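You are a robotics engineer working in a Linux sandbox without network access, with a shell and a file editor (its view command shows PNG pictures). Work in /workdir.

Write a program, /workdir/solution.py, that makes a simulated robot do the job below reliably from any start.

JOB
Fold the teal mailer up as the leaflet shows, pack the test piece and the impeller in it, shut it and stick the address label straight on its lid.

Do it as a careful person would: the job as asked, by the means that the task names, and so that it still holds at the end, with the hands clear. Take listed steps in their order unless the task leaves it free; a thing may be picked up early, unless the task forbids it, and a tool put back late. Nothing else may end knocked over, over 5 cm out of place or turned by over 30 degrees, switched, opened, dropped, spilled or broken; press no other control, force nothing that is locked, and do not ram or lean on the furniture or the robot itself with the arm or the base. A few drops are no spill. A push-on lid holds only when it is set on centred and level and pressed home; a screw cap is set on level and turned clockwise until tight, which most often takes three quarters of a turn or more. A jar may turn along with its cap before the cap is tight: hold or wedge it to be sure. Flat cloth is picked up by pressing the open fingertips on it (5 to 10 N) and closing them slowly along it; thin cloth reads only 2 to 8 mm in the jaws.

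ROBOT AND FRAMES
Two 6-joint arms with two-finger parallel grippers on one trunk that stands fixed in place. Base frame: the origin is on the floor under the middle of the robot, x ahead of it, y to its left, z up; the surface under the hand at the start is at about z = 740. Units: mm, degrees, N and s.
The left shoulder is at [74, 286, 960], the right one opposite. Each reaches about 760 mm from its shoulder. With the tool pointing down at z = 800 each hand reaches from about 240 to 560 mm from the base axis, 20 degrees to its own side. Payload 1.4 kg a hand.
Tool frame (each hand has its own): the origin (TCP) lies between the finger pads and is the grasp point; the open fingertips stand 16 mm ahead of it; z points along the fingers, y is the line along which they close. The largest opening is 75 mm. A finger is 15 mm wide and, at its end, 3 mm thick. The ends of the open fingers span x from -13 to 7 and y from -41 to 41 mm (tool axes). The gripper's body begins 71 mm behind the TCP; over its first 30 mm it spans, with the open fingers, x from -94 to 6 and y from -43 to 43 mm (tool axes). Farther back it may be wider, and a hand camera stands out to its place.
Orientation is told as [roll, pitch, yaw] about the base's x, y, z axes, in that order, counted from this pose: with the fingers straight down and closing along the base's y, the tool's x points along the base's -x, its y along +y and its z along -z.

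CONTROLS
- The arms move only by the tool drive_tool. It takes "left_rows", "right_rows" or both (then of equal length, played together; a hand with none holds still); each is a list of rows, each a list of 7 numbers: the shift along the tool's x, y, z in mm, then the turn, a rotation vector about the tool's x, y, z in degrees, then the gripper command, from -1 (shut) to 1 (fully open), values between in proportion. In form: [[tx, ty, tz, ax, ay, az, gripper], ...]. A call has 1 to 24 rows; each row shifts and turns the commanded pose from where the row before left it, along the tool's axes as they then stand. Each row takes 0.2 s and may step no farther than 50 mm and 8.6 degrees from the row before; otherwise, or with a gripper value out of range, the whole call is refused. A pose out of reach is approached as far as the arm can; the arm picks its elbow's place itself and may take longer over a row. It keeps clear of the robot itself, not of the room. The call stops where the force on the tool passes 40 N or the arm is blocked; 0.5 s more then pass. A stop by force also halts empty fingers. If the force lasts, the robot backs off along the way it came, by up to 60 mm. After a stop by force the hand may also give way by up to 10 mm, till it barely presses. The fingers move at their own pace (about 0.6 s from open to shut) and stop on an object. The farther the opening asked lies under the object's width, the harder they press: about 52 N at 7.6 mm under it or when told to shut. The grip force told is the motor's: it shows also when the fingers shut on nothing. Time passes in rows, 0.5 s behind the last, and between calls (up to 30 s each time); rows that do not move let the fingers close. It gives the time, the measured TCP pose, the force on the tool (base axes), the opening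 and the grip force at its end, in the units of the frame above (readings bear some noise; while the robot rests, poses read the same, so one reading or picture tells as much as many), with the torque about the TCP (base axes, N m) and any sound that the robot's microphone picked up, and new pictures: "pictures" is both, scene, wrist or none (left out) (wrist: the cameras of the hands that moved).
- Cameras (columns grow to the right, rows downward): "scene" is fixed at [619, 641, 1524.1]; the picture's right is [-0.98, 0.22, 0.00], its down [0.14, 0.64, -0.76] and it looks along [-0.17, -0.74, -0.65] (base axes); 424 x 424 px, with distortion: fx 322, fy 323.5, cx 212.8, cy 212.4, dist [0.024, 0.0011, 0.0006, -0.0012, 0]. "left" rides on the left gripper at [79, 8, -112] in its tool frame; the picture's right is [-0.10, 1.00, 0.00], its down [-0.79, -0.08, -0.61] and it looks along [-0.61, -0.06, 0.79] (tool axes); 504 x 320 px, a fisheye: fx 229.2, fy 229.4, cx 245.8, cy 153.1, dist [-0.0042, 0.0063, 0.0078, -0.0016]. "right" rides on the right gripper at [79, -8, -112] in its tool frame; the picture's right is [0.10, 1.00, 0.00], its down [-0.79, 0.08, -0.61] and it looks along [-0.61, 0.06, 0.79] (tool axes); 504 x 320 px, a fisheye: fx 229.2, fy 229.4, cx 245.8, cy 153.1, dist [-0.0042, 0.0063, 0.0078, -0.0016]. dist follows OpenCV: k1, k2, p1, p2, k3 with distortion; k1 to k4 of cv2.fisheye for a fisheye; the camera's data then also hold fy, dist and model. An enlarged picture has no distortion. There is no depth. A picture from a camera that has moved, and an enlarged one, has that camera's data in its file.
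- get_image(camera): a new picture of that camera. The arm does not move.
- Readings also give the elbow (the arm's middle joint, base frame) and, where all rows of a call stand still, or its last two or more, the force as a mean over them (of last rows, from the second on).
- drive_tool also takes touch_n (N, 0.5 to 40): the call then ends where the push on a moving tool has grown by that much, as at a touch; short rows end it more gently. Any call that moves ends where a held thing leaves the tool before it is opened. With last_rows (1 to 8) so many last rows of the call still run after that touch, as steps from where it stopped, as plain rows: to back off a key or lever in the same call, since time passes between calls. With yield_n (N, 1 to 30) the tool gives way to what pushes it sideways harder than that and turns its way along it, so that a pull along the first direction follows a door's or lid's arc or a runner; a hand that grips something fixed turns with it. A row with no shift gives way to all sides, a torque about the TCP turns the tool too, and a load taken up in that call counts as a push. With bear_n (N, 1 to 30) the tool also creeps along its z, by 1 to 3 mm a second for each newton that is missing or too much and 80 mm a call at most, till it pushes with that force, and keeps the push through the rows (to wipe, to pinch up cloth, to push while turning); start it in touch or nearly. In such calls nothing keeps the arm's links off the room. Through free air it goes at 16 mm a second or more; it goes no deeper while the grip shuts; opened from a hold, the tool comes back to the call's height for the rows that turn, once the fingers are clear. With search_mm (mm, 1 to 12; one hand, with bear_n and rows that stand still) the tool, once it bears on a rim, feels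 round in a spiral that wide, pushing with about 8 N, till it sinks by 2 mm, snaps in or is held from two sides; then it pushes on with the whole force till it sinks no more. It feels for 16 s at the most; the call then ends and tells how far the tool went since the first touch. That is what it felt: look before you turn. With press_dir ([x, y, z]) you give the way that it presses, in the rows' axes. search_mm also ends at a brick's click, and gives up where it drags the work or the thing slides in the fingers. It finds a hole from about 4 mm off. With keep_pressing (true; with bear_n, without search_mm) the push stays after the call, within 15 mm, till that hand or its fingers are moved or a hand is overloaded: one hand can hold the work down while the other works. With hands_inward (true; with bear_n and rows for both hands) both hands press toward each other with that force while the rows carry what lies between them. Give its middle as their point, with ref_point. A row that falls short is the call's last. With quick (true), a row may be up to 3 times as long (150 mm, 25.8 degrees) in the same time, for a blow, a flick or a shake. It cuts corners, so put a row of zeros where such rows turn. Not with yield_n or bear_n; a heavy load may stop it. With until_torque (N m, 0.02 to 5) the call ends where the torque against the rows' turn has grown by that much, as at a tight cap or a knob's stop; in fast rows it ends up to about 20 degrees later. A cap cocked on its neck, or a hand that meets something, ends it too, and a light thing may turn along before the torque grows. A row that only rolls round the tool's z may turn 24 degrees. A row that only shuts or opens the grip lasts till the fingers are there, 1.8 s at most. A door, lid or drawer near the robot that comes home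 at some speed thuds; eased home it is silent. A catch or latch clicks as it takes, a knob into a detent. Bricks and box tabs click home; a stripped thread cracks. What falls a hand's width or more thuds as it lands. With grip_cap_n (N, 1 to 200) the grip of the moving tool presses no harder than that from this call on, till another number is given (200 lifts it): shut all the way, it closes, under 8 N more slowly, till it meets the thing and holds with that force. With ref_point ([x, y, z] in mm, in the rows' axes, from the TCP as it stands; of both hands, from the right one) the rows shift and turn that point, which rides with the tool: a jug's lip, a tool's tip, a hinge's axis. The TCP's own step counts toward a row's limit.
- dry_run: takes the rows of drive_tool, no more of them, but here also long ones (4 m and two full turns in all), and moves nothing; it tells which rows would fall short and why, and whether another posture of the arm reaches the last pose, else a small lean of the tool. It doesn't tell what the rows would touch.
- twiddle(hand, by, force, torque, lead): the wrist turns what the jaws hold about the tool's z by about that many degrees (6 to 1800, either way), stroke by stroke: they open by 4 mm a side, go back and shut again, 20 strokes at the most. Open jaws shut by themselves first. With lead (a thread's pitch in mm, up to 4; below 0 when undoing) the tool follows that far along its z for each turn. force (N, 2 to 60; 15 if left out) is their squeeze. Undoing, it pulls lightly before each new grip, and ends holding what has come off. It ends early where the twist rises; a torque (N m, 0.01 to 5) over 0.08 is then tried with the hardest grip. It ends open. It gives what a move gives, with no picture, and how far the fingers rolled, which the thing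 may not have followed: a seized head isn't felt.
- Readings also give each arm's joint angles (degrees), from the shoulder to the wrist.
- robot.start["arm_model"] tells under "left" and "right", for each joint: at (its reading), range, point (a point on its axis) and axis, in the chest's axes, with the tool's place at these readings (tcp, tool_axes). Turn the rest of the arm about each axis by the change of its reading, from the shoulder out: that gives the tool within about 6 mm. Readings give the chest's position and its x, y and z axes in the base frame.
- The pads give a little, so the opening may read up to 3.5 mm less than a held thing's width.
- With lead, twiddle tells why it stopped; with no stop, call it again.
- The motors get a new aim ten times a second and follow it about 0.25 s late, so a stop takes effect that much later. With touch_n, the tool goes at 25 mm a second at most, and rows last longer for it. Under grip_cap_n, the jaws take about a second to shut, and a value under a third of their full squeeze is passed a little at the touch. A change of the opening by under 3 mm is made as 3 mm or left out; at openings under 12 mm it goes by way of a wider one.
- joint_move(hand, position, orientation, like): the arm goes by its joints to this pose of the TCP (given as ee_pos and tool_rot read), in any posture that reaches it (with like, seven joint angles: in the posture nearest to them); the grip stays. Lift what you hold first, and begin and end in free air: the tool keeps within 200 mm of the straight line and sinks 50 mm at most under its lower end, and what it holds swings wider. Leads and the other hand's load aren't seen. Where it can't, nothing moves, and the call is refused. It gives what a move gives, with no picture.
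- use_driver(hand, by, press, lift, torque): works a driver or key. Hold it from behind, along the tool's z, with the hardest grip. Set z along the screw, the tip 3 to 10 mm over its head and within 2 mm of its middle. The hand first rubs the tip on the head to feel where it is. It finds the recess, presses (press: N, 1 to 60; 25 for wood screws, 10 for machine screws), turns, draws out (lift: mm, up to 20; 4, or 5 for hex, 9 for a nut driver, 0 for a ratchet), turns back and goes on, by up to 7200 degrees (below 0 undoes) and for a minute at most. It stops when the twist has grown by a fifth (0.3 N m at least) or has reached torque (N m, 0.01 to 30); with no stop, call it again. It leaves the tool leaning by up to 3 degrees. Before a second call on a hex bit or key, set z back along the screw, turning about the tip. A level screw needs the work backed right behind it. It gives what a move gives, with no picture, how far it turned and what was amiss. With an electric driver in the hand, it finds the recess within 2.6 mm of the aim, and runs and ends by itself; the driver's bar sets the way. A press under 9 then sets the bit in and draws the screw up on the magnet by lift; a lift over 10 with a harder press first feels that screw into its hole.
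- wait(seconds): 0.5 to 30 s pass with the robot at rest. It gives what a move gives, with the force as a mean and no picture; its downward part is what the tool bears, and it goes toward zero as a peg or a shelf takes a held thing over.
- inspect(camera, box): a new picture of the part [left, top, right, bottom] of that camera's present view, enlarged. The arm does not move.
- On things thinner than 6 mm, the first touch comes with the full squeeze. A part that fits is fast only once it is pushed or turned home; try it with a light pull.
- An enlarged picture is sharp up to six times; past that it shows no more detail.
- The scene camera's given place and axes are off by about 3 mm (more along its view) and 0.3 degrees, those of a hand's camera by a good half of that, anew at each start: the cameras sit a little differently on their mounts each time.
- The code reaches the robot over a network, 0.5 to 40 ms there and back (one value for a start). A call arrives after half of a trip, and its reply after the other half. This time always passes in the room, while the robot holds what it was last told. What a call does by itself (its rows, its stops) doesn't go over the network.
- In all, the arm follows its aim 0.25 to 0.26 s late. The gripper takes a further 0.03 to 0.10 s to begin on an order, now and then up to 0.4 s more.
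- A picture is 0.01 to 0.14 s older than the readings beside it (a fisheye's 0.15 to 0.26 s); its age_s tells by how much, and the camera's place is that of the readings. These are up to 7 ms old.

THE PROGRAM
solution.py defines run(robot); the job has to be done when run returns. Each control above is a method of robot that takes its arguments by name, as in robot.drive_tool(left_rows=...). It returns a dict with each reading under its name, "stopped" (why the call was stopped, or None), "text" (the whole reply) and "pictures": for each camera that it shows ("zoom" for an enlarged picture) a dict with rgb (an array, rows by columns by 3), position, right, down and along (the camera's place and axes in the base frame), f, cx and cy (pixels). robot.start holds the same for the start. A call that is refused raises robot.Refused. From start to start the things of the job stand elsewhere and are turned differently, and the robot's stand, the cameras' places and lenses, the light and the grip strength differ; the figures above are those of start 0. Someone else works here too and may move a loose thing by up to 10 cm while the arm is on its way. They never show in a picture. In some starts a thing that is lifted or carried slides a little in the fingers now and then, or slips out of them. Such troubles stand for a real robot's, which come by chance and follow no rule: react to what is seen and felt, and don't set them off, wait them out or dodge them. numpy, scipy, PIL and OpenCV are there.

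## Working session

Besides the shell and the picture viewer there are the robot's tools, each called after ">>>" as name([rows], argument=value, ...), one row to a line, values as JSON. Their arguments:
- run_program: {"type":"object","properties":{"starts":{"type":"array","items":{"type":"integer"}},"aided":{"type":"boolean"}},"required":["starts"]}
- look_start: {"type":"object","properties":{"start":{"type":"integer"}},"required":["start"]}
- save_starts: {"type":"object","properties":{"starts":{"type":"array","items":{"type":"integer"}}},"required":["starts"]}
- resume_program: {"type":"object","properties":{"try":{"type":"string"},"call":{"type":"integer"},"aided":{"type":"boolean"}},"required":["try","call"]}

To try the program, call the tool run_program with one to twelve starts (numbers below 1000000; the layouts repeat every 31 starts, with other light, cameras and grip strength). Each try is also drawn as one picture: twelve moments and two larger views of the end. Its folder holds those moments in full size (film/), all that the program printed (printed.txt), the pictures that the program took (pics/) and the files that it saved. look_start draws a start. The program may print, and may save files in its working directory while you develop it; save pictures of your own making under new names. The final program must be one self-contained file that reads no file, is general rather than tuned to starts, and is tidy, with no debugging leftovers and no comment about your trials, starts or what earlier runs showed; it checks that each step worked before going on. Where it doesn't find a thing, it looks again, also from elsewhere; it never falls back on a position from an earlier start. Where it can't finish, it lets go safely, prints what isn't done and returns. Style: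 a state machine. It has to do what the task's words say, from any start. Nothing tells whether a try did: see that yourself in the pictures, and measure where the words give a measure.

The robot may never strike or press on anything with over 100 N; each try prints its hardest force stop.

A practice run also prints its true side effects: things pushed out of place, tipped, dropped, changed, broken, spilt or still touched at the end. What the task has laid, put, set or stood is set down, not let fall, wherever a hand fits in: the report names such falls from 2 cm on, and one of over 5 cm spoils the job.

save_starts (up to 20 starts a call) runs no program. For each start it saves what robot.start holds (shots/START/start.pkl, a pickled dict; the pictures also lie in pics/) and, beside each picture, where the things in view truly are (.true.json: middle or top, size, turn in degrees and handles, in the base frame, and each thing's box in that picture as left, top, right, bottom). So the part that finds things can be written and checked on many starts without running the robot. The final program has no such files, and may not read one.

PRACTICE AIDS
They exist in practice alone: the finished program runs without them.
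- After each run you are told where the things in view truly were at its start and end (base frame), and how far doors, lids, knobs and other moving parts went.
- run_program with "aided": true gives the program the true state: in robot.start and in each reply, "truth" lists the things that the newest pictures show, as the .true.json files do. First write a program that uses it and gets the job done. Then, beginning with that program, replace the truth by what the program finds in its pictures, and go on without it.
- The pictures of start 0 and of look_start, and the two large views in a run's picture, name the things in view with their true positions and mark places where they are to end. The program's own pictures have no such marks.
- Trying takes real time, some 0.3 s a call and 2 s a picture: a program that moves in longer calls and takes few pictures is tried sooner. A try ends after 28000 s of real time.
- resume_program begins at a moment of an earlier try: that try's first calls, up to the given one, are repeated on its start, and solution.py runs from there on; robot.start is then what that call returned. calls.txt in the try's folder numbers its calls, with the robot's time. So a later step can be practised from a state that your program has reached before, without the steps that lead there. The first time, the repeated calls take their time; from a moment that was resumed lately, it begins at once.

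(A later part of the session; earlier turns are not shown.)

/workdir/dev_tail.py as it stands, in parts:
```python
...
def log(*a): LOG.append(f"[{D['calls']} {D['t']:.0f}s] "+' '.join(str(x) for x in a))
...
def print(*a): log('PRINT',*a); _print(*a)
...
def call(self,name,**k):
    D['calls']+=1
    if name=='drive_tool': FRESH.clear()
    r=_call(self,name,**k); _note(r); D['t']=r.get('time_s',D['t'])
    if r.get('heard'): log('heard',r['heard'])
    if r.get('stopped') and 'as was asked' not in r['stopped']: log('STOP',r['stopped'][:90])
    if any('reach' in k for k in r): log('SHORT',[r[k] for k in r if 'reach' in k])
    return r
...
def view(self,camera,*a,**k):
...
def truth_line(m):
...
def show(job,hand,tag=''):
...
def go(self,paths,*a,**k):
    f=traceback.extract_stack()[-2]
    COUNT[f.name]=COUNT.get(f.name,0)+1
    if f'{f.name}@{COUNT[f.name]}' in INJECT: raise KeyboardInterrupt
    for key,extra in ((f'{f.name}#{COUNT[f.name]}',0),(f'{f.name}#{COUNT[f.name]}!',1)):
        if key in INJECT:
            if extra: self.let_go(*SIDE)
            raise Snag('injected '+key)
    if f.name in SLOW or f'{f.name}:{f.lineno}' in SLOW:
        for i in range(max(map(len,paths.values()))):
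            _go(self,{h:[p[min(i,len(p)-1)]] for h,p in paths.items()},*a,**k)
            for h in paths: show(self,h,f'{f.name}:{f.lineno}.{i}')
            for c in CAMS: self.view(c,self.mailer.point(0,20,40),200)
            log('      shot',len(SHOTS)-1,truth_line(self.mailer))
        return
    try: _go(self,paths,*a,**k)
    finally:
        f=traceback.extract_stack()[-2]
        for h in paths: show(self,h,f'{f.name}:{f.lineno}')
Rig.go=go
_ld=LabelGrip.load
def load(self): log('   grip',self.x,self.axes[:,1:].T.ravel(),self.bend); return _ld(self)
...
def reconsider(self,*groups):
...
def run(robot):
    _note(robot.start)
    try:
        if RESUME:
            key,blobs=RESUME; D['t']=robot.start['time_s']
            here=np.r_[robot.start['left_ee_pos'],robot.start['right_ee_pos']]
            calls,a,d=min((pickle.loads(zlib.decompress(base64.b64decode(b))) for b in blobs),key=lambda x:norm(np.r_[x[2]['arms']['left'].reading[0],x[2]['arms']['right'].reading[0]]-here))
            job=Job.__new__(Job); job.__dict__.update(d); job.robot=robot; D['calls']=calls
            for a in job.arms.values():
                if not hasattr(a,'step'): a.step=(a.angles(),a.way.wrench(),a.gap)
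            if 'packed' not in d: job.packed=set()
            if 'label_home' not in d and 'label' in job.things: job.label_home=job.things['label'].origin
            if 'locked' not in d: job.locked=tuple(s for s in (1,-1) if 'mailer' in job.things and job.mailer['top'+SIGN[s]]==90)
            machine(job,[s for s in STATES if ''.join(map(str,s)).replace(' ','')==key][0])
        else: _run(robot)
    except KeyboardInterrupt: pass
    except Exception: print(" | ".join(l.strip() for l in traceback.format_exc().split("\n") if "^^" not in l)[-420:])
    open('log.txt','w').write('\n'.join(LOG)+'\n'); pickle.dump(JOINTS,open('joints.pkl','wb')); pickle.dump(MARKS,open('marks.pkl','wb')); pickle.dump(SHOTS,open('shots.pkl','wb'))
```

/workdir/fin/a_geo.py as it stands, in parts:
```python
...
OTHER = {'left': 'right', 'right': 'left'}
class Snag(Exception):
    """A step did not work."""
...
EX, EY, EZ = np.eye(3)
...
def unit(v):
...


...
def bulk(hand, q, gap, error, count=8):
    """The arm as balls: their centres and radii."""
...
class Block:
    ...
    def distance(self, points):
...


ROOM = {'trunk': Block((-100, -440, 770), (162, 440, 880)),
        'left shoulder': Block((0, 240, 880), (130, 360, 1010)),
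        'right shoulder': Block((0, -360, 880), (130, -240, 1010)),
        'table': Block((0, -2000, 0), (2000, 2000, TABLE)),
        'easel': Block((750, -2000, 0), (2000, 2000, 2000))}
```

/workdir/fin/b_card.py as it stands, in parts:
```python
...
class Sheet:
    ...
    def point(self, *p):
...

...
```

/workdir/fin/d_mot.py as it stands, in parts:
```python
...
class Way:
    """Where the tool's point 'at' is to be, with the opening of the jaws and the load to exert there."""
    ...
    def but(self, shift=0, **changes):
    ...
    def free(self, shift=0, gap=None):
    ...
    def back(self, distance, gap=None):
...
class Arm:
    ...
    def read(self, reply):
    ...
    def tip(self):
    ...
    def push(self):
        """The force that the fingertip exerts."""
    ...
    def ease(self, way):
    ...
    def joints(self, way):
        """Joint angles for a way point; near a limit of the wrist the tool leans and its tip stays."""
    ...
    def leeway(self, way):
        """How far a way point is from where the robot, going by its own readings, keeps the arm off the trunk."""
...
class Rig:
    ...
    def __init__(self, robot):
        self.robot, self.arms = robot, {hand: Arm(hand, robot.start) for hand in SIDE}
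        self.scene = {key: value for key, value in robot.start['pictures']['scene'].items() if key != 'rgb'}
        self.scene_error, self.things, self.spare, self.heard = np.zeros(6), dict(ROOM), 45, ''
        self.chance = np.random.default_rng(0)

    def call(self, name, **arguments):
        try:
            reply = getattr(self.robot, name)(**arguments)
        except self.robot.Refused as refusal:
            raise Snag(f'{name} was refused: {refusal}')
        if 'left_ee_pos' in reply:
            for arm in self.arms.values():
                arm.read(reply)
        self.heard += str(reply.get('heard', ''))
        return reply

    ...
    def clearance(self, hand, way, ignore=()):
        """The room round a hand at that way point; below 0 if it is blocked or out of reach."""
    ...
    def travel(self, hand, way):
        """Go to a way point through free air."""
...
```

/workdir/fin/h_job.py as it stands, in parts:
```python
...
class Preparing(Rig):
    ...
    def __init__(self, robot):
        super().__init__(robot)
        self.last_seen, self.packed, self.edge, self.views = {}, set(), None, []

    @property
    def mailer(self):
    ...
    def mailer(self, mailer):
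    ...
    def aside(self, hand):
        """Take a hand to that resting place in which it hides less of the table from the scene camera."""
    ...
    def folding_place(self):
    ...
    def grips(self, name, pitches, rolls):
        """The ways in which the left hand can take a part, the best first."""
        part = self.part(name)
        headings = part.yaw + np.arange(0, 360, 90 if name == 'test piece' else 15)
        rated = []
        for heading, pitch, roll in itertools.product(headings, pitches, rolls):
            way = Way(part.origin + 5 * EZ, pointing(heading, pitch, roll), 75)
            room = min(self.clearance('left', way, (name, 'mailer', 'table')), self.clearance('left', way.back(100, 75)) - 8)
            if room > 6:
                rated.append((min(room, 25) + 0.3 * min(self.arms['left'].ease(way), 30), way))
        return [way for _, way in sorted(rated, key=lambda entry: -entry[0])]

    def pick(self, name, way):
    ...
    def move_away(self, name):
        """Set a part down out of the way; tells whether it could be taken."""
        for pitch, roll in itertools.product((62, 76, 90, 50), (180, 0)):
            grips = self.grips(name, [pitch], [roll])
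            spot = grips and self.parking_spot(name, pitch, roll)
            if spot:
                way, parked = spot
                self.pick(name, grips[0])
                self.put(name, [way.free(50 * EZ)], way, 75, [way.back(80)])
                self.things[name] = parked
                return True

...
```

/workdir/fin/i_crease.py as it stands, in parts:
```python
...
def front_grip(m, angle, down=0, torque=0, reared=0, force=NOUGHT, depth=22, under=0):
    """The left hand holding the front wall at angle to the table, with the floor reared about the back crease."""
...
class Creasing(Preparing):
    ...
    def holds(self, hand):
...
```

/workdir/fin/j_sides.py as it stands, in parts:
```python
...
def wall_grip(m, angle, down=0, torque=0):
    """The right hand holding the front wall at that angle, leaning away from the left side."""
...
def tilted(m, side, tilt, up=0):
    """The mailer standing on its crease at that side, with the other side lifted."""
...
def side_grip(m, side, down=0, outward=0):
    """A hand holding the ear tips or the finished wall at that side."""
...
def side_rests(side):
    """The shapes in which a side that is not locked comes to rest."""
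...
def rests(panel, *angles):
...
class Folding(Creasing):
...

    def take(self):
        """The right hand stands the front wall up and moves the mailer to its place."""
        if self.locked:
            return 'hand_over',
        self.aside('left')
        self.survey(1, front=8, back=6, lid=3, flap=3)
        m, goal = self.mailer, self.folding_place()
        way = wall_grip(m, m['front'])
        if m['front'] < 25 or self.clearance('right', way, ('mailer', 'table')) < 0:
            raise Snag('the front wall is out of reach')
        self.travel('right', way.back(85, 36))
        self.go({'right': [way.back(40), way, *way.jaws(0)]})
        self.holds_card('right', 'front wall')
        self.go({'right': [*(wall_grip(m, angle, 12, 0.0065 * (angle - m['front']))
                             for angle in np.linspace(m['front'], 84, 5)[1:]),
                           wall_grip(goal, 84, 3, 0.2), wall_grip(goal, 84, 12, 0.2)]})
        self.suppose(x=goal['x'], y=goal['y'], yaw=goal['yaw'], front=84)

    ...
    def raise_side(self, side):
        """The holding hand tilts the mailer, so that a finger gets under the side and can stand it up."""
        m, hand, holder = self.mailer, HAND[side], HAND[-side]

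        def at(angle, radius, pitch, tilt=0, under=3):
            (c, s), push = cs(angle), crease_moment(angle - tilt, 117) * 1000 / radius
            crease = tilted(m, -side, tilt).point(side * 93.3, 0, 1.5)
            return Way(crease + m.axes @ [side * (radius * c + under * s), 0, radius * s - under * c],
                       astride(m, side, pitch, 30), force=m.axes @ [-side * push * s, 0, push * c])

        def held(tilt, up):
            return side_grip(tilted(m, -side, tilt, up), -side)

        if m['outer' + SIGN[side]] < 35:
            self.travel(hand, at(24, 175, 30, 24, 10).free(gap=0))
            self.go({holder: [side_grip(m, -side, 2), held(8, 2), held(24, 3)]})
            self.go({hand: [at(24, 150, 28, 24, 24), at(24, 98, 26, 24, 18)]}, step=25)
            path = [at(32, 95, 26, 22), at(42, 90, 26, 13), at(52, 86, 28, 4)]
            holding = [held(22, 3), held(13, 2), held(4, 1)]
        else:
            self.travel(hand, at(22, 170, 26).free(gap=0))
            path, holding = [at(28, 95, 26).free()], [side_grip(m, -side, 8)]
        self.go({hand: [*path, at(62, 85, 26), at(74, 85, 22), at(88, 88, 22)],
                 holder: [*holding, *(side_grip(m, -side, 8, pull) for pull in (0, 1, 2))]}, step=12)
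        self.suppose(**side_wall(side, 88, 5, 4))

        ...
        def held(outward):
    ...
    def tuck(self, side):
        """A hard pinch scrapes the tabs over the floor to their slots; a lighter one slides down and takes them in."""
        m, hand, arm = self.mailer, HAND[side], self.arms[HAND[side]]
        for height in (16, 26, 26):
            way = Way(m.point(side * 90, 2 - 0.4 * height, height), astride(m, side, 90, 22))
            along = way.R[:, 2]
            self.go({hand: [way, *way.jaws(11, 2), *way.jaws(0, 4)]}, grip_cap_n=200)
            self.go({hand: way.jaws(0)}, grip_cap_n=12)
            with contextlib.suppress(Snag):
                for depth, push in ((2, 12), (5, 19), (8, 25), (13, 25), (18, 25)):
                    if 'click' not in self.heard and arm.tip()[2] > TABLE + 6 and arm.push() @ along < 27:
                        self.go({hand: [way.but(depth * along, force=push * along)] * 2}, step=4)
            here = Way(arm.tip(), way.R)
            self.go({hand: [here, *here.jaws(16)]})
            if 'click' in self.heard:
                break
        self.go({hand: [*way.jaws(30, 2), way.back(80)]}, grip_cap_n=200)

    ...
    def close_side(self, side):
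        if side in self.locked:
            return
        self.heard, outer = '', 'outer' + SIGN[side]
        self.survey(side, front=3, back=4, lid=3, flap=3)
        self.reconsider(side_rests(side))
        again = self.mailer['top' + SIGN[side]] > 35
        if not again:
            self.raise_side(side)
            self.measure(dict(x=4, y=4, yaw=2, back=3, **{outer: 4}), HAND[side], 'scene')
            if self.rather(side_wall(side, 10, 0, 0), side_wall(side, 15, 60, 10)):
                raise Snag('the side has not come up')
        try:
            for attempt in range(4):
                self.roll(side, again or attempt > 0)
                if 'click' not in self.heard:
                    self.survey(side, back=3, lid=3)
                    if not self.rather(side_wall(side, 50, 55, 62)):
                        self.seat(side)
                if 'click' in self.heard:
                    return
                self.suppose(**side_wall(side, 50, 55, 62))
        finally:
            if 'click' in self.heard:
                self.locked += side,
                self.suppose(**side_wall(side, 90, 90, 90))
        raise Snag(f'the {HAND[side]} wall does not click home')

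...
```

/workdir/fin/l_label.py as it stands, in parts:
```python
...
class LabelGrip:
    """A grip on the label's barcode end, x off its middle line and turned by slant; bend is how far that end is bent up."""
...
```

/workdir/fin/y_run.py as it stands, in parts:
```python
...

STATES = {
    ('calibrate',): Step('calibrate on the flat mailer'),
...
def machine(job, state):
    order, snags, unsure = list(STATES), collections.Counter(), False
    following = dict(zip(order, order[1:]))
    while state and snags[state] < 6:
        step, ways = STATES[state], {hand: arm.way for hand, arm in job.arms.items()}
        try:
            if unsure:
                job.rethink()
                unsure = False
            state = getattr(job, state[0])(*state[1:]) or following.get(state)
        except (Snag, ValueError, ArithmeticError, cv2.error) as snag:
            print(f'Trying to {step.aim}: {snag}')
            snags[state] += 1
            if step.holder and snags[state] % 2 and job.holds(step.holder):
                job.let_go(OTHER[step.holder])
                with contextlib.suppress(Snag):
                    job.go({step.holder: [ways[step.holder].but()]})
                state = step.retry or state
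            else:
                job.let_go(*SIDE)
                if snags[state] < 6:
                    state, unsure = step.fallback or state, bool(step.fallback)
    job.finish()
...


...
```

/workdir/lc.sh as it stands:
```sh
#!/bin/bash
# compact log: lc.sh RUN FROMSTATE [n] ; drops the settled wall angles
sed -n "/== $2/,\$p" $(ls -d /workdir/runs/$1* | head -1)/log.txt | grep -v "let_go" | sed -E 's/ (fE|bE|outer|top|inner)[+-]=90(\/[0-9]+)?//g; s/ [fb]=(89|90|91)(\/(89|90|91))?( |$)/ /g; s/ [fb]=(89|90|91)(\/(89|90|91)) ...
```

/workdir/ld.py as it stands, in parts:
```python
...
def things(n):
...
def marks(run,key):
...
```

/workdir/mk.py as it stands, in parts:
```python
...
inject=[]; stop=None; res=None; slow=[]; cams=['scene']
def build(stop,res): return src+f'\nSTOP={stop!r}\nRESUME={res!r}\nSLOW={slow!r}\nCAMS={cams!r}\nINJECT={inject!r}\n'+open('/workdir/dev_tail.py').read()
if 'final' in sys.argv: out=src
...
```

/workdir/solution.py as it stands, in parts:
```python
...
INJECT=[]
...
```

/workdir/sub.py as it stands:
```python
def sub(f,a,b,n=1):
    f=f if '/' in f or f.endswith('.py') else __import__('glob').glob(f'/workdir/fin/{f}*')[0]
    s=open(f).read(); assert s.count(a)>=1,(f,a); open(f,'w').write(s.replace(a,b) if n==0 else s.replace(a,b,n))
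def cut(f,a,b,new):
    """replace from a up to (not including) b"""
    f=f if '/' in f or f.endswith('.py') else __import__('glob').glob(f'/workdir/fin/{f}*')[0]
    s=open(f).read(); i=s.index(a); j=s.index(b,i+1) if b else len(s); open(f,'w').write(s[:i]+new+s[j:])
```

```bash
cd /workdir; python3 - <<'E'
exec(open('sub.py').read())
sub('/workdir/dev_tail.py',"    D['calls']+=1\n","    D['calls']+=1; D.setdefault('t0',D['t'])\n    if any(x.startswith('T') and D['t']-D['t0']>int(x[1:]) for x in INJECT): raise KeyboardInterrupt\n")
sub('/workdir/dev_tail.py',"        for h in paths: show(self,h,f'{f.name}:{f.lineno}')\n","        for h in paths: show(self,h,f'{f.name}:{f.lineno}')\n        if 'P'+f.name in INJECT and not sys.exc_info()[0]: self.view('scene',self.mailer.point(0,20,40),200); log('      shot',len(SHOTS)-1,truth_line(self.mailer))\n")
sub('j_',"        for height in (16, 26, 26):","        for height, grip in ((26, 12), (26, 17), (26, 8)):")
sub('j_',"grip_cap_n=12)\n            with","grip_cap_n=grip)\n            with")
E
python3 mk.py 101_start101:close_side1 inject=T75,Ptuck,seat@1,roll@3 stop=hand_over
```

```text
resume 101_start101 call 290
2313 lines
```

>>> resume_program(try="101_start101", call=290, aided=true)

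```text
start 101: the program ran to its end; ended at 619 s after 42 calls; force stops 0; side effects: sp box left front ear is still touched; sp box left back ear is still touched; picture: runs/104_start101/film.png
truly, at the start (base frame, mm): teal mailer middle [433.0, 55.0, 741.0], turned -97.0 degrees; test piece middle [575.0, 260.0, 749.0], turned -56.0 degrees; teal mailer inside top [437.0, 54.0, 743.0], turned -97.0 degrees; impeller middle [495.0, 429.0, 749.0], turned -89.0 degrees; address label middle [418.0, -324.0, 815.0], turned -88.0 degrees; teal mailer left front ear middle [360.0, 179.0, 741.0], turned to -0.0 degrees (shut 90.0, open 0.0); teal mailer left wall top middle [452.0, 214.0, 741.0], turned to 0.0 degrees (shut 90.0, open 0.0); teal mailer left outer wall middle [448.0, 179.0, 741.0], turned to -0.0 degrees (shut 90.0, open 0.0); teal mailer left inner wall middle [456.0, 248.0, 741.0], turned to 0.0 degrees (shut 90.0, open 0.0); teal mailer right front ear middle [334.0, -49.0, 741.0], turned to -0.0 degrees (shut 90.0, open 0.0); teal mailer front wall middle [346.0, 65.0, 741.0], turned to 0.0 degrees (shut 90.0, open 0.0); teal mailer right outer wall middle [419.0, -69.0, 741.0], turned to -0.0 degrees (shut 90.0, open 0.0); teal mailer right wall top middle [415.0, -104.0, 741.0], turned to 0.0 degrees (shut 90.0, open 0.0); teal mailer left back ear middle [532.0, 159.0, 741.0], turned to 0.0 degrees (shut 90.0, open 0.0); teal mailer right inner wall middle [411.0, -138.0, 741.0], turned to 0.0 degrees (shut 90.0, open 0.0); teal mailer back wall middle [521.0, 45.0, 741.0], turned to -0.0 degrees (shut 90.0, open 0.0)
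truly, at the end (base frame, mm): teal mailer middle [424.0, 65.0, 742.0], turned -89.0 degrees; test piece middle [603.0, 379.0, 749.0], turned -82.0 degrees; teal mailer inside top [428.0, 65.0, 743.0], turned -89.0 degrees; impeller middle [424.0, 438.0, 749.0], turned -70.0 degrees; address label middle [418.0, -324.0, 815.0], turned -88.0 degrees; teal mailer left front ear middle [392.0, 155.0, 771.0], turned to 90.5 degrees (shut 90.0, open 0.0); teal mailer left back ear middle [454.0, 155.0, 771.0], turned to 90.4 degrees (shut 90.0, open 0.0); teal mailer left outer wall middle [422.0, 190.0, 745.0], turned to 6.7 degrees (shut 90.0, open 0.0); teal mailer right wall top middle [425.0, -25.0, 805.0], turned to 80.3 degrees (shut 90.0, open 0.0); teal mailer left wall top middle [422.0, 225.0, 749.0], turned to 1.2 degrees (shut 90.0, open 0.0); teal mailer right front ear middle [394.0, -25.0, 771.0], turned to 89.6 degrees (shut 90.0, open 0.0); teal mailer right inner wall middle [425.0, -21.0, 775.0], turned to 99.0 degrees (shut 90.0, open 0.0); teal mailer right outer wall middle [425.0, -28.0, 773.0], turned to 89.6 degrees (shut 90.0, open 0.0); teal mailer front wall middle [368.0, 65.0, 773.0], turned to 91.1 degrees (shut 90.0, open 0.0); teal mailer left inner wall middle [421.0, 259.0, 755.0], turned to 1.1 degrees (shut 90.0, open 0.0); teal mailer right lid wing middle [482.0, -39.0, 860.0], turned to 0.2 degrees (shut 90.0, open 0.0)
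truly, parts that move: teal mailer left front ear turns from 90 (shut) to 0 (open) degrees: -0 at the start, -0 to 91.1 on the way, 90.5 at the end; teal mailer left wall top turns from 90 (shut) to 0 (open) degrees: 0 at the start, 0 to 2.7 on the way, 1.2 at the end; teal mailer left outer wall turns from 90 (shut) to 0 (open) degrees: -0 at the start, -0 to 20.3 on the way, 6.7 at the end; teal mailer left inner wall turns from 90 (shut) to 0 (open) degrees: 0 at the start, 0 to 1.3 on the way, 1.1 at the end; teal mailer right front ear turns from 90 (shut) to 0 (open) degrees: -0 at the start, -0 to 95 on the way, 89.6 at the end; teal mailer front wall turns from 90 (shut) to 0 (open) degrees: 0 at the start, 0 to 91.3 on the way, 91.1 at the end; teal mailer right outer wall turns from 90 (shut) to 0 (open) degrees: -0 at the start, -0 to 90.5 on the way, 89.6 at the end; teal mailer right wall top turns from 90 (shut) to 0 (open) degrees: 0 at the start, 0 to 80.9 on the way, 80.3 at the end
```

```bash
cd /workdir; grep -v " l tip" runs/104_start101/log.txt | sed -E 's/box .* (outer\+=)/\1/; s/fE-=.*//' | cut -c1-150 | sed -n 8,75p
```

```text
[302 586s]     roll:1711 r tip [92.9 -1.5 91.6] err [-4.1 -1.5  1.6] push [-0.1 -0.4 -0.1] gap 47.9
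[303 591s] STOP stopped in row 18 (right hand): the held thing left the tool; the commanded pose is now th
[303 591s]    regain play
[307 596s]     roll:1712 r tip [94.7 -4.5 19.7] err [-1.3  0.2  5.7] push [-0.1  0.6 -6.8] gap 19.1
[308 597s] STOP stopped in row 3 (right hand): the held thing left the tool; the commanded pose is now the
[308 597s]    regain play
[312 601s] STOP stopped in row 2 (right hand): the held thing left the tool; the commanded pose is now the
[312 601s]    regain play
[316 604s] STOP stopped in row 1 (right hand): the held thing left the tool; the commanded pose is now the
[316 604s]    regain play
[321 610s]     tuck:1725 r tip [ 92.2 -10.   20.4] err [ 2.2 -1.6 -5.6] push [ 0.1 -0.4  1.9] gap 8.6
[322 610s]       shot 4 outer+=89/90 top+=5/69 inner+=4/111 
[323 612s]     tuck:1726 r tip [ 92.4 -10.   20.2] err [ 2.4 -1.6 -5.8] push [ 0.1 -0.4  2.1] gap 8.9
[324 612s]       shot 5 outer+=89/90 top+=5/69 inner+=4/111 
[325 613s]     tuck:1730 r tip [ 92.2 -10.1  20.1] err [ 2.2 -2.4 -4. ] push [ 0.2  4.  -9.4] gap 8.9
[326 613s]       shot 6 outer+=89/90 top+=5/69 inner+=4/111 
[327 615s] heard click, click
[327 615s]     tuck:1730 r tip [90.7 -6.7 12.3] err [ 0.7 -0.2 -9.1] push [  0.6   6.1 -15.1] gap 9.2
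[328 615s]       shot 7 outer+=89/90 top+=5/81 inner+=4/100 
[329 617s]     tuck:1732 r tip [91.5 -6.9 10.8] err [ 0.9 -0.2 -1.5] push [-0.2  0.  -0.4] gap 16.2
[330 617s]       shot 8 outer+=89/90 top+=5/80 inner+=4/99 
[331 619s]     tuck:1735 r tip [ 92.1 -41.9  96.6] err [ 2.1 -3.6 -3.6] push [ 0.2 -0.1  1.7] gap 30.4
[332 619s]       shot 9 outer+=89/90 top+=5/80 inner+=4/99 
[332 619s]    end cpu 4 outer+=90/90 top+=90/80 inner+=90/99 
[332 619s] == hand_over
```

```bash
cd /workdir; python3 - <<'E'
exec(open('sub.py').read())
sub('j_',"((26, 12), (26, 17), (26, 8))","((24, 12), (28, 15), (28, 12))")
sub('j_',"arm.push() @ along < 27","arm.push() @ along < 28")
sub('j_',"for attempt in range(4):","for attempt in range(2):")
E
cat fin/i_crease.py; sed -n 1,60p fin/k_lid.py
```

```text
# ------------------------------------------- the job: front and back wall

GRIP_X = 30


def front_grip(m, angle, down=0, torque=0, reared=0, force=NOUGHT, depth=22, under=0):
    """The left hand holding the front wall at angle to the table, with the floor reared about the back crease."""
    (c, s), (cr, sr) = cs(angle), cs(reared)
    tip = m.point(GRIP_X, 56.5 - 113 * cr - depth * c + under * s, 1.5 + 113 * sr + depth * s + under * c)
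    return Way(tip, pointing(m['yaw'] + 90, angle, 90), force=m.axes @ force - down * EZ, torque=-torque * m.axes[:, 0])


def back_pin(m):
    """The right hand's fingertips on the flat back wall."""
    return Way(m.point(GRIP_X, 90, 3), pointing(m['yaw'] - 100, 42, -90))


class Creasing(Preparing):
    """Bends the front and the back wall till they stay up."""

    def holds(self, hand):
        return 1 < self.arms[hand].opening < 16

    def holds_card(self, hand, what):
        if not 1 < self.arms[hand].opening < 9:
            raise Snag(f'the {what} is not in the {hand} jaws')

    def rear_up(self):
        """With the back wall pinned, a finger pushes on the front edge and carries it up."""
        m, R = self.mailer, pointing(self.mailer['yaw'] + 90, 85, 90)
        pin = back_pin(m)

        def at(y, z, along=0, up=0):
            return Way(m.point(GRIP_X, y, z), R, 40, m.axes @ [0, along, up], finger(R, -m.axes[:, 1], 40))

        self.travel('left', at(-135, 60))
        self.travel('right', pin.free(70 * EZ, 0))
        self.go({'right': [pin.free(10 * EZ), pin, pin.but(force=-14 * EZ)],
                 'left': [at(-127, 8), at(-126, 0), at(-126, 0, 0, -3)]})
        self.go({'left': [at(-120, 0, 3, -3), at(-120, 0, 6, -3)]}, step=3)
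        path = []
        for angle in (2, 5, 10, 15, 20, 25, 30, 35, 40):
            (c, s), lift = cs(angle), 0.3 + crease_moment(angle, 182) / 0.177
            path.append(at(56.5 - 175 * c, 175 * s, 5 * c + lift * s, lift * c - 5 * s))
        self.go({'left': [*path, at(-125, 175 * s), at(-150, 175 * s)]}, step=15)

    def rear_floor(self):
        """Take the reared front wall, bend the back crease with it, and bring the floor down again."""
        m, R = self.mailer, pointing(self.mailer['yaw'] + 90, 25, 90)
        under = [Way(m.point(GRIP_X, y, z), R, 50, at=finger(R, -EZ, 50))
                 for y, z in ((-150, 70), (-135, 12), (-110, 15), (-75, 30))]
        self.go({'left': under}, turn=8)
        self.go({'left': [front_grip(m, 27, reared=12, under=16).but(gap=0), front_grip(m, 27, reared=12, under=6),
                          *front_grip(m, 27, reared=14).jaws(0)]})
        self.holds_card('left', 'front wall')

        def reared(angle, push):
            c, s = cs(angle)
            return front_grip(m, angle + 10, 0, 0.1, angle, (0, push * s + 0.1 * angle * c, push * c - 0.1 * angle * s))

        self.go({'left': [reared(angle, (crease_moment(angle, 182) - 0.1) / 0.113) for angle in range(20, 91, 10)]})
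        self.wait(2)
        self.go({'left': [reared(70, 2), reared(50, 0).free()]})
        pin = back_pin(m)
        self.go({'right': [pin, pin.free(30 * EZ), Way(m.point(GRIP_X, 345, 130), pin.R)]}, step=40)
        self.go({'left': [front_grip(m, 42, reared=25)]})
        self.suppose(back=50)

    def take_front(self):
        """The left hand takes the front wall; one that has been bent before stands high enough for that."""
        m = self.mailer
        if m['back'] < 30:
            self.rear_up()
            self.rear_floor()
        else:
            angle = max(m['front'], 27)
            path = [front_grip(m, angle, depth=depth, under=depth * np.radians(m['front'] - angle))
                    for depth in (115, 75, 45, 22)]
            self.travel('left', path[0].free(30 * EZ, 20))
            self.go({'left': [*path, *path[-1].jaws(0)]})
        self.go({'left': [front_grip(m, 35, 3), front_grip(m, 35, 10, 0.15)]})
        self.holds_card('left', 'front wall')
        self.suppose(front=35)

    def bend_back(self, most):
        """Push the back wall over to that angle while the left hand holds the front wall."""
        m = self.mailer

        def at(angle, pitch, more=0):
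            c, s = cs(angle)
            push = min(crease_moment(angle, 182), 0.0065 * max(0, angle - 45)) * 850 / 54 + more
            return Way(m.point(GRIP_X, 56.5 + 54 * c + 4 * s, 1.5 + 54 * s - 4 * c), pointing(m['yaw'] - 90, pitch, -90),
                       0, m.axes @ [0, -push * s, push * c])

        path = [at(angle, pitch) for angle, pitch in ((45, 18), (60, 18), (75, 18), (90, 18), (105, 22), (120, 32),
                                                      (135, 46))] + [at(most, most - 90, 8)]
        self.travel('right', path[0].free(m.axes @ [0, 150, 90], 0))
        self.go({'right': [path[0].free(m.axes @ [0, 12, 4])]}, step=30)
        self.go({'right': path, 'left': [front_grip(m, 35, 12, 0.15, force=-0.3 * EY * (way.force @ m.axes))
                                         for way in path]}, step=10)
        slid = (self.arms['left'].tip() - front_grip(m, 35).tip) @ m.axes[:, 1] * m.axes[:, 1]
        self.press_on('right', unit(path[-1].force), path[-1].tip + slid, 28)
        self.wait(5)
        self.go({'right': [path[-2], at(110, 30).free(), at(80, 25).free(), at(80, 25).free(m.axes @ [0, 60, 30])],
                 'left': [front_grip(m, 35, 8)]}, step=15)
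        self.suppose(back=88, **{'back ear' + sign: -32 for sign in SIGN.values()})

    def crease_back(self):
        for most in (150, 155, 158):
            self.face('right', self.mailer.point(0, 60, 50), 50, 45, 330)
            self.measure(dict(PLACE, back=10, lid=3, flap=3, front=4), 'right', 'left', 'scene')
            if self.mailer['back'] > 76:
                return
            self.bend_back(most)
        raise Snag('the back wall does not stay up')

    def bring_round(self):
        """Bend the front wall, and turn the mailer by it till the lid is at the far side."""
        m, goal = self.mailer, self.folding_place()
        self.aside('right')
        self.go({'left': [front_grip(m, angle, 6, 0.7 * crease_moment(angle, 182)) for angle in range(45, 96, 10)]})
        self.wait(1)
        shift, turn = goal.origin + [25, -25, 0] - m.origin, wrap(goal['yaw'] - 22 - m['yaw'])
        places = [m.but(x=m['x'] + share * shift[0], y=m['y'] + share * shift[1], yaw=m['yaw'] + share * turn, front=52)
                  for share in np.linspace(0, 1, 7)]
        self.go({'left': [front_grip(place, 62, 3, 0.05) for place in places]}, turn=7)
        self.holds_card('left', 'front wall')
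        self.mailer, way = places[-1], front_grip(places[-1], 52)
        self.go({'left': [way, *way.jaws(40, 2), way.back(70)]})


# ------------------------------------------ the job: packing and shutting

LID_TOP = 66


def contents(view, m):
    """The parts that are seen in the open mailer, each with its place along the mailer's x."""
    xs, ys = np.arange(-84, 85, 3.0), np.arange(-54, 55, 3.0)
    pixels = view.pixels(np.array([[m.point(x, y, 16) for y in ys] for x in xs]))
    red, blue = (view.sample(view.rgb[..., c], pixels) + 5 for c in (0, 2))
    other, warm = view.sample(view.evidence('teal'), pixels) < -0.5, red > 1.3 * blue
    found = {}
    for name, mark in zip(PARTS, (other & ~warm, other & warm)):
        share = cv2.filter2D(mark.astype('f4'), -1, ring(0, 27, 3), borderType=cv2.BORDER_CONSTANT)
        if share.max() > 0.4:
            found[name] = xs[np.argmax(share.max(1))]
    return found


def lid_edge(m, side, x, inward=0, gap=None, force=NOUGHT, outer=0):
    """A hand with its jaws across that side of the lid; outer is the distance to the fingertip that is meant."""
    (R, t), (c, s) = m.frames()['lid'], cs(np.interp(x, (62, 95), (20 - 12 * side, 33)))
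    axes = frame([-side * c, -s, 0], [side * s, -c, 0])
    return Way(R @ [side * x, 176, 1.5 + inward] + t, R @ axes, gap, R @ force,
               (1, np.sign(axes[2, 1]) * outer, 16))


def over_corner(m, lid, lean=15):
    """Tool axes for the left hand astride the corner between lid and flap."""
    return m.aimed(-1, 0, 123 - lid, -90) @ rot(EY, -lean)


def corner_grip(m, lid, gap=None, force=NOUGHT):
    R, t = m.but(lid=lid).frames()['lid']
    return Way(R @ [0, 229, 1.5] + t + 31 * over_corner(m, lid, 0)[:, 2], over_corner(m, lid), gap, m.axes @ force)


class Packing(Folding):
    """Puts the parts in, turns the wings and the flap in, and shuts the lid."""

    def bring_near(self):
        """The right hand moves the folded mailer to where it is packed."""
        goal = self.packing_place()
        self.aside('left')
        self.go({'right': [side_grip(self.mailer, 1, 1), side_grip(goal, 1, 1)]}, step=15)
        self.suppose(x=goal['x'], y=goal['y'], yaw=goal['yaw'])
        self.release('right')

    def look_in(self):
        m = self.mailer
        self.face('left', m.point(0, 0, 30), m['yaw'] + 80, 72, 300)
        self.measure(dict(PLACE, lid=4, flap=4), 'left', 'scene')
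        return contents(self.views[0], self.mailer)

    def pack(self, name):
        self.aside('right')
        inside = self.look_in()
        if name not in inside:
            self.put_in(name, inside)
            if name not in self.look_in():
```

```bash
cd /workdir; W=200 ./lc.sh 101_start94 park 14 | cut -c1-200; grep -n "def bulk" -A32 fin/a_geo.py; grep -n "^ROOM" -B1 -A6 fin/a_geo.py
```

```text
== park
SHORT ["row 3 (row 3: the arm would meet the robot's body; short by 12.0 mm and 0.0 degrees)"]
regain play
stopped at {'left': array([52.6, 8. , 135.9, 19.9, 87.8, -10.1]), 'right': array([-62.9, 4.1, 103.9, 59.5, 90. , -1.2])}
pick:1192 l tip [-139.8 -242.9 73.2] err [0. 0. 0.] push [0. 0. 0.] gap 75.1
end cpu 2 box 382,-144,-118 err -2.9,0.9,0.2 
PRINT Trying to move the parts out of the way: row 3 (row 3: the arm would meet the robot's body; short by 12.0 mm and 0.0 degrees)
== park
seek test piece [238.5 77.5 740. ] err [-3.5 2.5] yaw 28 118.0
SHORT ["row 3 (row 3: the arm would meet the robot's body; short by 12.0 mm and 0.0 degrees)"]
regain play
stopped at {'left': array([52.7, 8.1, 135.8, 20.1, 88.3, -8.5]), 'right': array([-62.9, 2.1, 90.1, 75.1, 90. , -0.9])}
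pick:1192 l tip [-140. -243.8 72.7] err [0. 0. 0.] push [0. 0. 0.] gap 75.1
end cpu 4 box 382,-144,-118 err -2.9,0.9,0.2 
186:def bulk(hand, q, gap, error, count=8):
187-    """The arm as balls: their centres and radii."""
188-    p, R, points, axes = chain(hand, q + error[:6])
189-    links = [frame(np.cross(along, axes[1]), along) for along in np.diff(points[1:], axis=0)]
190-    link = CAPSULES[:, 0].astype(int)
191-    origins, turns = np.array([*points[[2, 3, 4, 4]], p])[link], np.array([*links, R])[link]
192-    ends = CAPSULES[:, 1:7].reshape(-1, 2, 3).copy()
193-    ends[9, :, 1] *= SIDE[hand]
194-    ends[10:, :, 1] += np.sign(ends[10:, :, 1]) * gap / 2
195-    local = ends[:, :1] + (ends[:, 1:] - ends[:, :1]) * np.linspace(0, 1, count)[:, None]
196-    centres = (origins[:, None] + np.einsum('kij,knj->kni', turns, local)).reshape(-1, 3)
197-    foot = np.array([60, 300 * SIDE[hand], 900])
198-    return (centres - foot) @ from_vector(error[9:12]).T + foot + error[6:9], np.repeat(RADII, count)
199-
200-
201-class Block:
202-    """An upright block between two corners, given in axes turned by yaw about its origin."""
203-
204-    def __init__(self, low, high, origin=NOUGHT, yaw=0):
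205-        self.low, self.high, self.origin, self.yaw = np.array(low), np.array(high), origin, yaw
206-
207-    def distance(self, points):
208-        p = (points - self.origin) @ rot(EZ, self.yaw)
209-        beyond = np.maximum(self.low - p, p - self.high)
210-        return norm(np.maximum(beyond, 0), axis=-1) + np.minimum(beyond.max(-1), 0)
211-
212-
213-ROOM = {'trunk': Block((-100, -440, 770), (162, 440, 880)),
214-        'left shoulder': Block((0, 240, 880), (130, 360, 1010)),
215-        'right shoulder': Block((0, -360, 880), (130, -240, 1010)),
216-        'table': Block((0, -2000, 0), (2000, 2000, TABLE)),
217-        'easel': Block((750, -2000, 0), (2000, 2000, 2000))}
218-
212-
213:ROOM = {'trunk': Block((-100, -440, 770), (162, 440, 880)),
214-        'left shoulder': Block((0, 240, 880), (130, 360, 1010)),
215-        'right shoulder': Block((0, -360, 880), (130, -240, 1010)),
216-        'table': Block((0, -2000, 0), (2000, 2000, TABLE)),
217-        'easel': Block((750, -2000, 0), (2000, 2000, 2000))}
218-
219-
```

```bash
cd /workdir; cat ld.py | head -30; cat > t1.py <<'E'
exec(open('ld.py').read())
job=marks('101_start94','park')
arm=job.arms['left']
print(job.things['test piece'].origin, job.things['test piece'].yaw, job.things['impeller'].origin)
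q=np.array([52.6,8.,135.9,19.9,87.8,-10.1])
c,r=bulk('left',q,75,np.zeros(18)); d=ROOM['trunk'].distance(c)-r; i=d.argmin(); print('stopped at',d.min()-6,i,c[i],r[i])
for pitch,roll in itertools.product((62,76,90,50),(180,0)):
    g=job.grips('test piece',[pitch],[roll])
    print(pitch,roll,[(w.R[:,2].round(2),[round(arm.leeway(w.back(b,75))) for b in (0,25,60,100)],round(arm.ease(w))) for w in g])
g=job.grips('test piece',[62],[180])
if g:
  for b in (0,25,60,100):
    q=arm.joints(g[0].back(b,75)); c,r=bulk('left',q,75,np.zeros(18)); d=ROOM['trunk'].distance(c)-r; i=d.argmin(); print(b,q,d.min(),i,c[i],r[i])
E
python3 t1.py; grep -n "leeway" fin/*.py; grep -h "SHORT" runs/*/log.txt | sed -E 's/^\[[^]]*\] //' | cut -c1-110 | sort | uniq -c | sort -rn | head
```

```text
import glob,pickle,json,time,sys,os
os.chdir('/workdir')
exec(''.join(open(f).read() for f in sorted(glob.glob('/workdir/fin/[a-y]_*.py'))),globals())
np.set_printoptions(precision=1,suppress=True,linewidth=200)
TRUE={'front':'front wall','back':'back wall','lid':'lid','flap':'tuck flap'}
for _n,_s in (('+','right '),('-','left ')):
    TRUE.update({k+_n:_s+v for k,v in {'front ear':'front ear','back ear':'back ear','outer':'outer wall','top':'wall top','inner':'inner wall','wing':'lid wing'}.items()})
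def things(n):
    T={}
    for f in glob.glob(f'shots/{n}/pics/*.true.json'):
        for t in json.load(open(f))['things']: T[t['name']]=t
    return T
def reading(r,h): return np.array(r[h+'_ee_pos']),Rotation.from_euler('xyz',r[h+'_tool_rot'],degrees=True).as_matrix()@np.diag([-1.,1,-1])
def overlay(v,sheets,gamma=.75):
    im=(255*np.clip(v.rgb/np.percentile(v.rgb,99),0,1)**gamma).astype('u1'); im[v.hidden>0]=im[v.hidden>0]//2+np.array([50,0,50],'u1')
    for s,col in zip(sheets,((255,0,0),(255,255,0))):
        for p,_ in s.rims(v.eye): cv2.polylines(im,[np.round(v.pixels(p)*8).astype('i4')],True,col,1,cv2.LINE_AA,3)
    return im
def sheet(ims,nc,sc=1):
    ims=[cv2.resize(i,None,fx=sc,fy=sc,interpolation=cv2.INTER_AREA if sc<1 else cv2.INTER_CUBIC) for i in ims]; h,w=max(i.shape[0] for i in ims),max(i.shape[1] for i in ims)
    M=np.zeros((h*((len(ims)+nc-1)//nc),w*min(nc,len(ims)),3),'u1')
    for k,i in enumerate(ims): M[h*(k//nc):h*(k//nc)+i.shape[0],w*(k%nc):w*(k%nc)+i.shape[1]]=i
    cv2.imwrite('/workdir/pics/m.png',M[...,::-1])

def shot_view(s):
    pic=s['cam']; h=s['name']
    if h=='zoom': v=View(pic,pic['position'],camera_axes(pic))
    else:
        p,R=s['meas'][h]; e=(pic['position']-p)@R; A=R.T@camera_axes(pic); x=s['x'][h]; p,R=s['true'][h]
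        v=View(pic,p+R@(x[12:15]+from_vector(x[15:])@e),R@from_vector(x[15:])@A)
[238.8  77.5 740. ] 27.0 [322.5 187.5 740. ]
stopped at 2.3388647916317495 103 [173.3  74.9 867.1] 3.0
62 180 []
62 0 []
76 180 [(array([ 0.1, -0.2, -1. ]), [7, 5, 4, 8], 39)]
76 0 [(array([-0.1,  0.2, -1. ]), [25, 28, 32, 38], 43), (array([-0.2, -0.1, -1. ]), [8, 32, 43, 43], 52)]
90 180 [(array([ 0., -0., -1.]), [18, 18, 18, 24], 55)]
90 0 [(array([-0.,  0., -1.]), [18, 18, 18, 24], 55)]
50 180 []
50 0 []
fin/d_mot.py:122:    def leeway(self, way):
fin/l_label.py:74:            return min(room, 22, *map(arm.leeway, hook * int(room > 0))) - grip.drawback
      4 SHORT ["row 3 (row 3: the arm would meet the robot's body; short by 3.0 mm and 0.0 degrees)"]
      4 SHORT ["row 3 (row 3: the arm would meet the robot's body; short by 12.0 mm and 0.0 degrees)"]
      3 SHORT ["row 3 (row 3: the arm would meet the robot's body; short by 13.0 mm and 0.0 degrees)"]
      2 SHORT ["row 4 (row 4: the arm would meet the robot's body; short by 13.0 mm and 0.0 degrees)"]
      2 SHORT ["row 3 (row 3: the arm would meet the robot's body; short by 11.0 mm and 0.0 degrees)"]
      2 SHORT ["row 3 (row 3: the arm would meet the robot's body; short by 10.0 mm and 0.0 degrees)"]
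      1 SHORT ["row 5 (row 5: the arm would meet the robot's body; short by 9.0 mm and 0.0 degrees)"]
      1 SHORT ["row 3 (row 3: the arm would meet the robot's body; short by 15.0 mm and 0.0 degrees)"]
      1 SHORT ["row 10 (row 10: the arm would meet the robot's body; short by 7.0 mm and 0.0 degrees)"]
```

```bash
cd /workdir; grep -n "return '\|return (" fin/[h-l]_*.py; python3 - <<'E'
exec(open('sub.py').read())
sub('h_',"""            if room > 6:
                rated""","""            if room > 6:
                room = min(room, *(self.arms['left'].leeway(way.back(back, 75)) - 7 for back in (0, 35, 70)))
            if room > 6:
                rated""")
sub('h_',"""        for pitch, roll in itertools.product((62, 76, 90, 50), (180, 0)):
""","""        styles = itertools.product((62, 76, 90, 50), (180, 0))
        for pitch, roll in sorted(styles, key=lambda style: self.tried[name, style] // 2):
""")
sub('h_',"""                way, parked = spot
""","""                way, parked = spot
                self.tried[name, (pitch, roll)] += 1
""")
sub('h_',"""set(), None, []
""","""set(), None, []
        self.tried = collections.Counter()
""")
sub('j_',"""        if m['front'] < 25 or self.clearance('right', way, ('mailer', 'table')) < 0:
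""","""        if m['front'] < 25 or self.clearance('right', way, ('mailer', 'table')) < 0:
            if self.clearance('left', front_grip(m, max(m['front'], 27), depth=115), ('mailer', 'table')) > 0:
                return 'take_front',
""")
sub('j_',"""            self.go({holder: [side_grip(m, -side, 2), held(8, 2), held(24, 3)]})
""","""            opening = self.arms[holder].opening
            self.go({holder: [side_grip(m, -side, 2), held(8, 2), held(24, 3)]})
            cost = overlap(m, [self.view('scene', m.point(0, 30, 40))])
            if abs(self.arms[holder].opening - opening) > 1.5 or cost(m) < cost(tilted(m, -side, 20)):
                raise Snag('the mailer has slipped')
""")
sub('j_',"""        self.reconsider(side_rests(side))
        again""","""        self.reconsider(side_rests(side), *[rests('front', 55), rests('back', 65)] * (not self.locked))
        if min(self.mailer['front'], self.mailer['back']) < 70:
            raise Snag('the front or the back wall has sprung back')
        again""")
sub('d_',"""        if 'left_ee_pos' in reply:
""","""        self.clock = reply.get('time_s', self.clock)
        if 'left_ee_pos' in reply:
""")
sub('d_',"self.chance = np.random.default_rng(0)","self.chance, self.clock = np.random.default_rng(0), 0")
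sub('y_',"""    while state and snags[state] < 6:
""","""    while state and snags[state] < TRIES:
""")
sub('y_',"""            state = getattr(job, state[0])(*state[1:]) or following.get(state)
""","""            jump = getattr(job, state[0])(*state[1:])
            snags[state] += bool(jump)
            state = jump or following.get(state)
""")
sub('y_',"""            snags[state] += 1
            if step.holder and snags[state] % 2 and job.holds(step.holder):""","""            snags[state] += 1 if job.clock < PATIENCE else TRIES
            if step.holder and snags[state] in range(1, TRIES, 2) and job.holds(step.holder):""")
sub('y_',"if snags[state] < 6:","if snags[state] < TRIES:")
sub('y_',"""STATES = {""","""TRIES = 6           # for each state
PATIENCE = 1500     # seconds, after which nothing is tried again

STATES = {""")
sub('/workdir/dev_tail.py',"            if 'packed' not in d:","            job.clock=D['t']; job.tried=d.get('tried',collections.Counter())\n            if 'packed' not in d:")
sub('/workdir/dev_tail.py',"_ld=LabelGrip.load","""_ov=overlap
def overlap(m,views):
    c=_ov(m,views)
    if traceback.extract_stack()[-2].name=='raise_side': log('   tilt costs',[round(c(tilted(m,s,20))-c(m)) for s in (-1,1)])
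    return c
_ld=LabelGrip.load""")
E
sed -i 's/^exec(open.*//' t1.py; cat > t1.py <<'E'
exec(open('ld.py').read())
job=marks('101_start94','park'); arm=job.arms['left']
for pitch,roll in itertools.product((62,76,90,50),(180,0)):
    print(pitch,roll,len(job.grips('test piece',[pitch],[roll])),len(job.grips('impeller',[pitch],[roll])))
import pickle
print([k for k in pickle.load(open(glob.glob('runs/101_start93')[0]+'/marks.pkl','rb'))])
job=marks('101_start93','take_2'); m=job.mailer; print(m.state)
for d in (115,75,45,22): print(d,job.clearance('left', front_grip(m, max(m['front'], 27), depth=d), ('mailer', 'table')), job.clearance('left', front_grip(m, 35, depth=d), ('mailer', 'table')))
for x,y,yaw in ((420,55,-90),(445,30,-112),(380,60,-110),(380,60,-70),(400,100,-60),(344,39,-131),(360,39,-100),(480,60,-130),(480,60,-60)):
    k=m.but(x=x,y=y,yaw=yaw); print(x,y,yaw,round(job.clearance('right',wall_grip(k,50),('mailer','table'))),[round(job.clearance('left', front_grip(k,a, depth=d), ('mailer', 'table'))) for a,d in ((50,115),(50,22),(35,22))])
E
python3 t1.py
```

```text
fin/h_job.py:188:        return (norm(place - self.turning_place()) < 320 or place[1] < self.folding_place()['y'] + 300
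fin/j_sides.py:90:            return 'hand_over',
fin/k_lid.py:104:            return 'turn',
fin/l_label.py:22:        return ([at(-52, 60, wide, 2.6), at(-53, 0, wide, 2.6), at(-42, -13, wide)],
62 180 0 6
62 0 0 12
76 180 0 12
76 0 1 17
90 180 1 16
90 0 1 16
50 180 0 3
50 0 0 5
['calibrate', 'find_things', 'park', 'lay_out', 'take_front', 'crease_back', 'bring_round', 'take', 'fold_ears-1', 'clasp', 'fold_ears1', 'close_side1', 'fold_ears1_1', 'close_side1_1', 'rethink', 'take_2', 'rethink_1', 'take_3', 'rethink_2', 'take_4', 'rethink_3', 'take_5', 'rethink_4', 'take_6', 'rethink_5', 'take_7']
{'x': np.float64(345.6920684399869), 'y': np.float64(38.08162760349329), 'yaw': np.float64(-130.77556368090555), 'pitch': 0.0, 'roll': 0.0, 'floor': 0.0, 'front': np.float64(49.827608270683314), 'back': np.float64(88.4214895561391), 'lid': np.float64(-2.696991816914399), 'flap': np.float64(0.6716453640959149), 'front ear+': np.float64(91.95475284760312), 'back ear+': np.float64(97.29419166298291), 'outer+': np.float64(1.3159105685873418), 'top+': np.float64(-1.0138283541749984), 'inner+': np.float64(-1.2329398294209095), 'wing+': 0.0, 'front ear-': np.float64(76.54085139402194), 'back ear-': np.float64(86.25327707483099), 'outer-': np.float64(7.252351267191483), 'top-': np.float64(0.16214235818706138), 'inner-': np.float64(-0.2170332466377975), 'wing-': 0.0, 'z': 740.0}
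115 -33.84567875348385 -99
75 -15.799540599003208 -99
45 -14.35735735256253 -99
22 -31.93181736610768 -99
420 55 -90 22 [-99, -99, -99]
445 30 -112 32 [47, 61, -6]
380 60 -110 -16 [-99, 12, -26]
380 60 -70 22 [-99, -99, -99]
400 100 -60 55 [-99, -99, -99]
344 39 -131 -35 [-33, -32, -99]
360 39 -100 -21 [-99, -99, -99]
480 60 -130 7 [73, 102, 57]
480 60 -60 127 [-99, -99, -99]
```

```bash
cd /workdir; python3 - <<'E'
exec(open('sub.py').read())
sub('j_',"""            if self.clearance('left', front_grip(m, max(m['front'], 27), depth=115), ('mailer', 'table')) > 0:
                return 'take_front',
""","""            if min(self.clearance('left', front_grip(m, angle, depth=depth), ('mailer', 'table'))
                   for angle, depth in ((max(m['front'], 27), 115), (35, 22))) > 0:
                return 'take_front',
            self.slide_out()
""")
sub('j_',"""    def take(self):
""","""    def slide_out(self):
        \"\"\"Slide the mailer away from the trunk, with the fingertips on its floor.\"\"\"
        m, goal = self.mailer, self.folding_place().but(x=490, yaw=self.mailer['yaw'])
        options = [(hand, Way(m.point(0, -10, 3), R, 0), Way(goal.point(0, -10, 3), R, 0))
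                   for hand in SIDE for R in (pointing(heading, 89, 180) for heading in range(0, 360, 30))]
        rooms = [min(self.clearance(hand, start.free(30 * EZ, 0)), self.clearance(hand, end, ('mailer', 'table')),
                     self.arms[hand].ease(start)) for hand, start, end in options]
        hand, start, end = options[np.argmax(rooms)]
        if max(rooms) > 5:
            self.aside(OTHER[hand])
            self.travel(hand, start.free(90 * EZ, 0))
            push = 3.5 * unit(end.tip - start.tip) - 5 * EZ
            self.go({hand: [start.free(6 * EZ), start, start.but(force=-5 * EZ), start.but(force=push),
                            end.but(force=push), end.but(force=-5 * EZ), end, end.free(90 * EZ)]}, step=12)
            self.mailer = goal

    def take(self):
""")
E
cat > t1.py <<'E'
exec(open('ld.py').read())
job=marks('101_start93','take_2'); m=job.mailer
def go(paths,**k):
    for h,p in paths.items(): print('go',h,[w.tip.round() for w in p[::3]],p[0].R[:,0].round(1),[round(job.arms[h].ease(w)) for w in p],[round(job.clearance(h,w,('mailer','table'))) for w in p])
job.go=go; job.travel=lambda h,w: print('travel',h,w.tip.round(),round(job.clearance(h,w)))
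for x,y,yaw in ((344,39,-131),(360,39,-100),(380,60,-110),(350,120,-80)):
    job.mailer=m.but(x=x,y=y,yaw=yaw); job.slide_out(); k=job.mailer
    print(k.origin,round(job.clearance('right',wall_grip(k,50),('mailer','table'))),[round(job.clearance('left', front_grip(k,a, depth=d), ('mailer', 'table'))) for a,d in ((50,115),(50,22),(35,22))])
E
python3 t1.py; cat fka.sh; python3 mk.py; timeout 200 ./fka.sh 1 16 | tail -8 | cut -c1-200
```

```text
[344.  39. 740.] -35 [-33, -32, -99]
[360.  39. 740.] -21 [-99, -99, -99]
[380.  60. 740.] -16 [-99, 12, -26]
travel right [ 200 -560  940] 101
travel left [340. 118. 833.] 32
go left [array([340., 118., 749.]), array([340., 118., 743.]), array([480.,  53., 743.])] [ 0.  1. -0.] [54, 55, 55, 55, 24, 24, 24, 6] [126, 126, 126, 126, 130, 130, 130, 128]
[490.  55. 740.] 81 [-99, -99, -99]
#!/bin/bash
# fka.sh N N N
cd /workdir; echo "$@" | tr ' ' '\n' | xargs -P 2 -I{} sh -c 'OMP_NUM_THREADS=1 OPENBLAS_NUM_THREADS=1 timeout 500 python3 fk.py {} > /tmp/fk_{}.txt 2>&1'; for i in "$@"; do grep -vE "put.*left table|heard" /tmp/fk_$i.txt | cut -c1-450 | head -${L:-6}; done
2356 lines
--- 1 robot 279 cpu 28 calls 102
[102 279s] PRINT (self,*a,**k) | File "solution.py", line 1790, in close_side | self.raise_side(side) | File "solution.py", line 1713, in raise_side | cost = overlap(m, [self.view('scene', m.point(0, 
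--- 16 robot 292 cpu 28 calls 109
[109 292s] PRINT (self,*a,**k) | File "solution.py", line 1790, in close_side | self.raise_side(side) | File "solution.py", line 1713, in raise_side | cost = overlap(m, [self.view('scene', m.point(0, 
```

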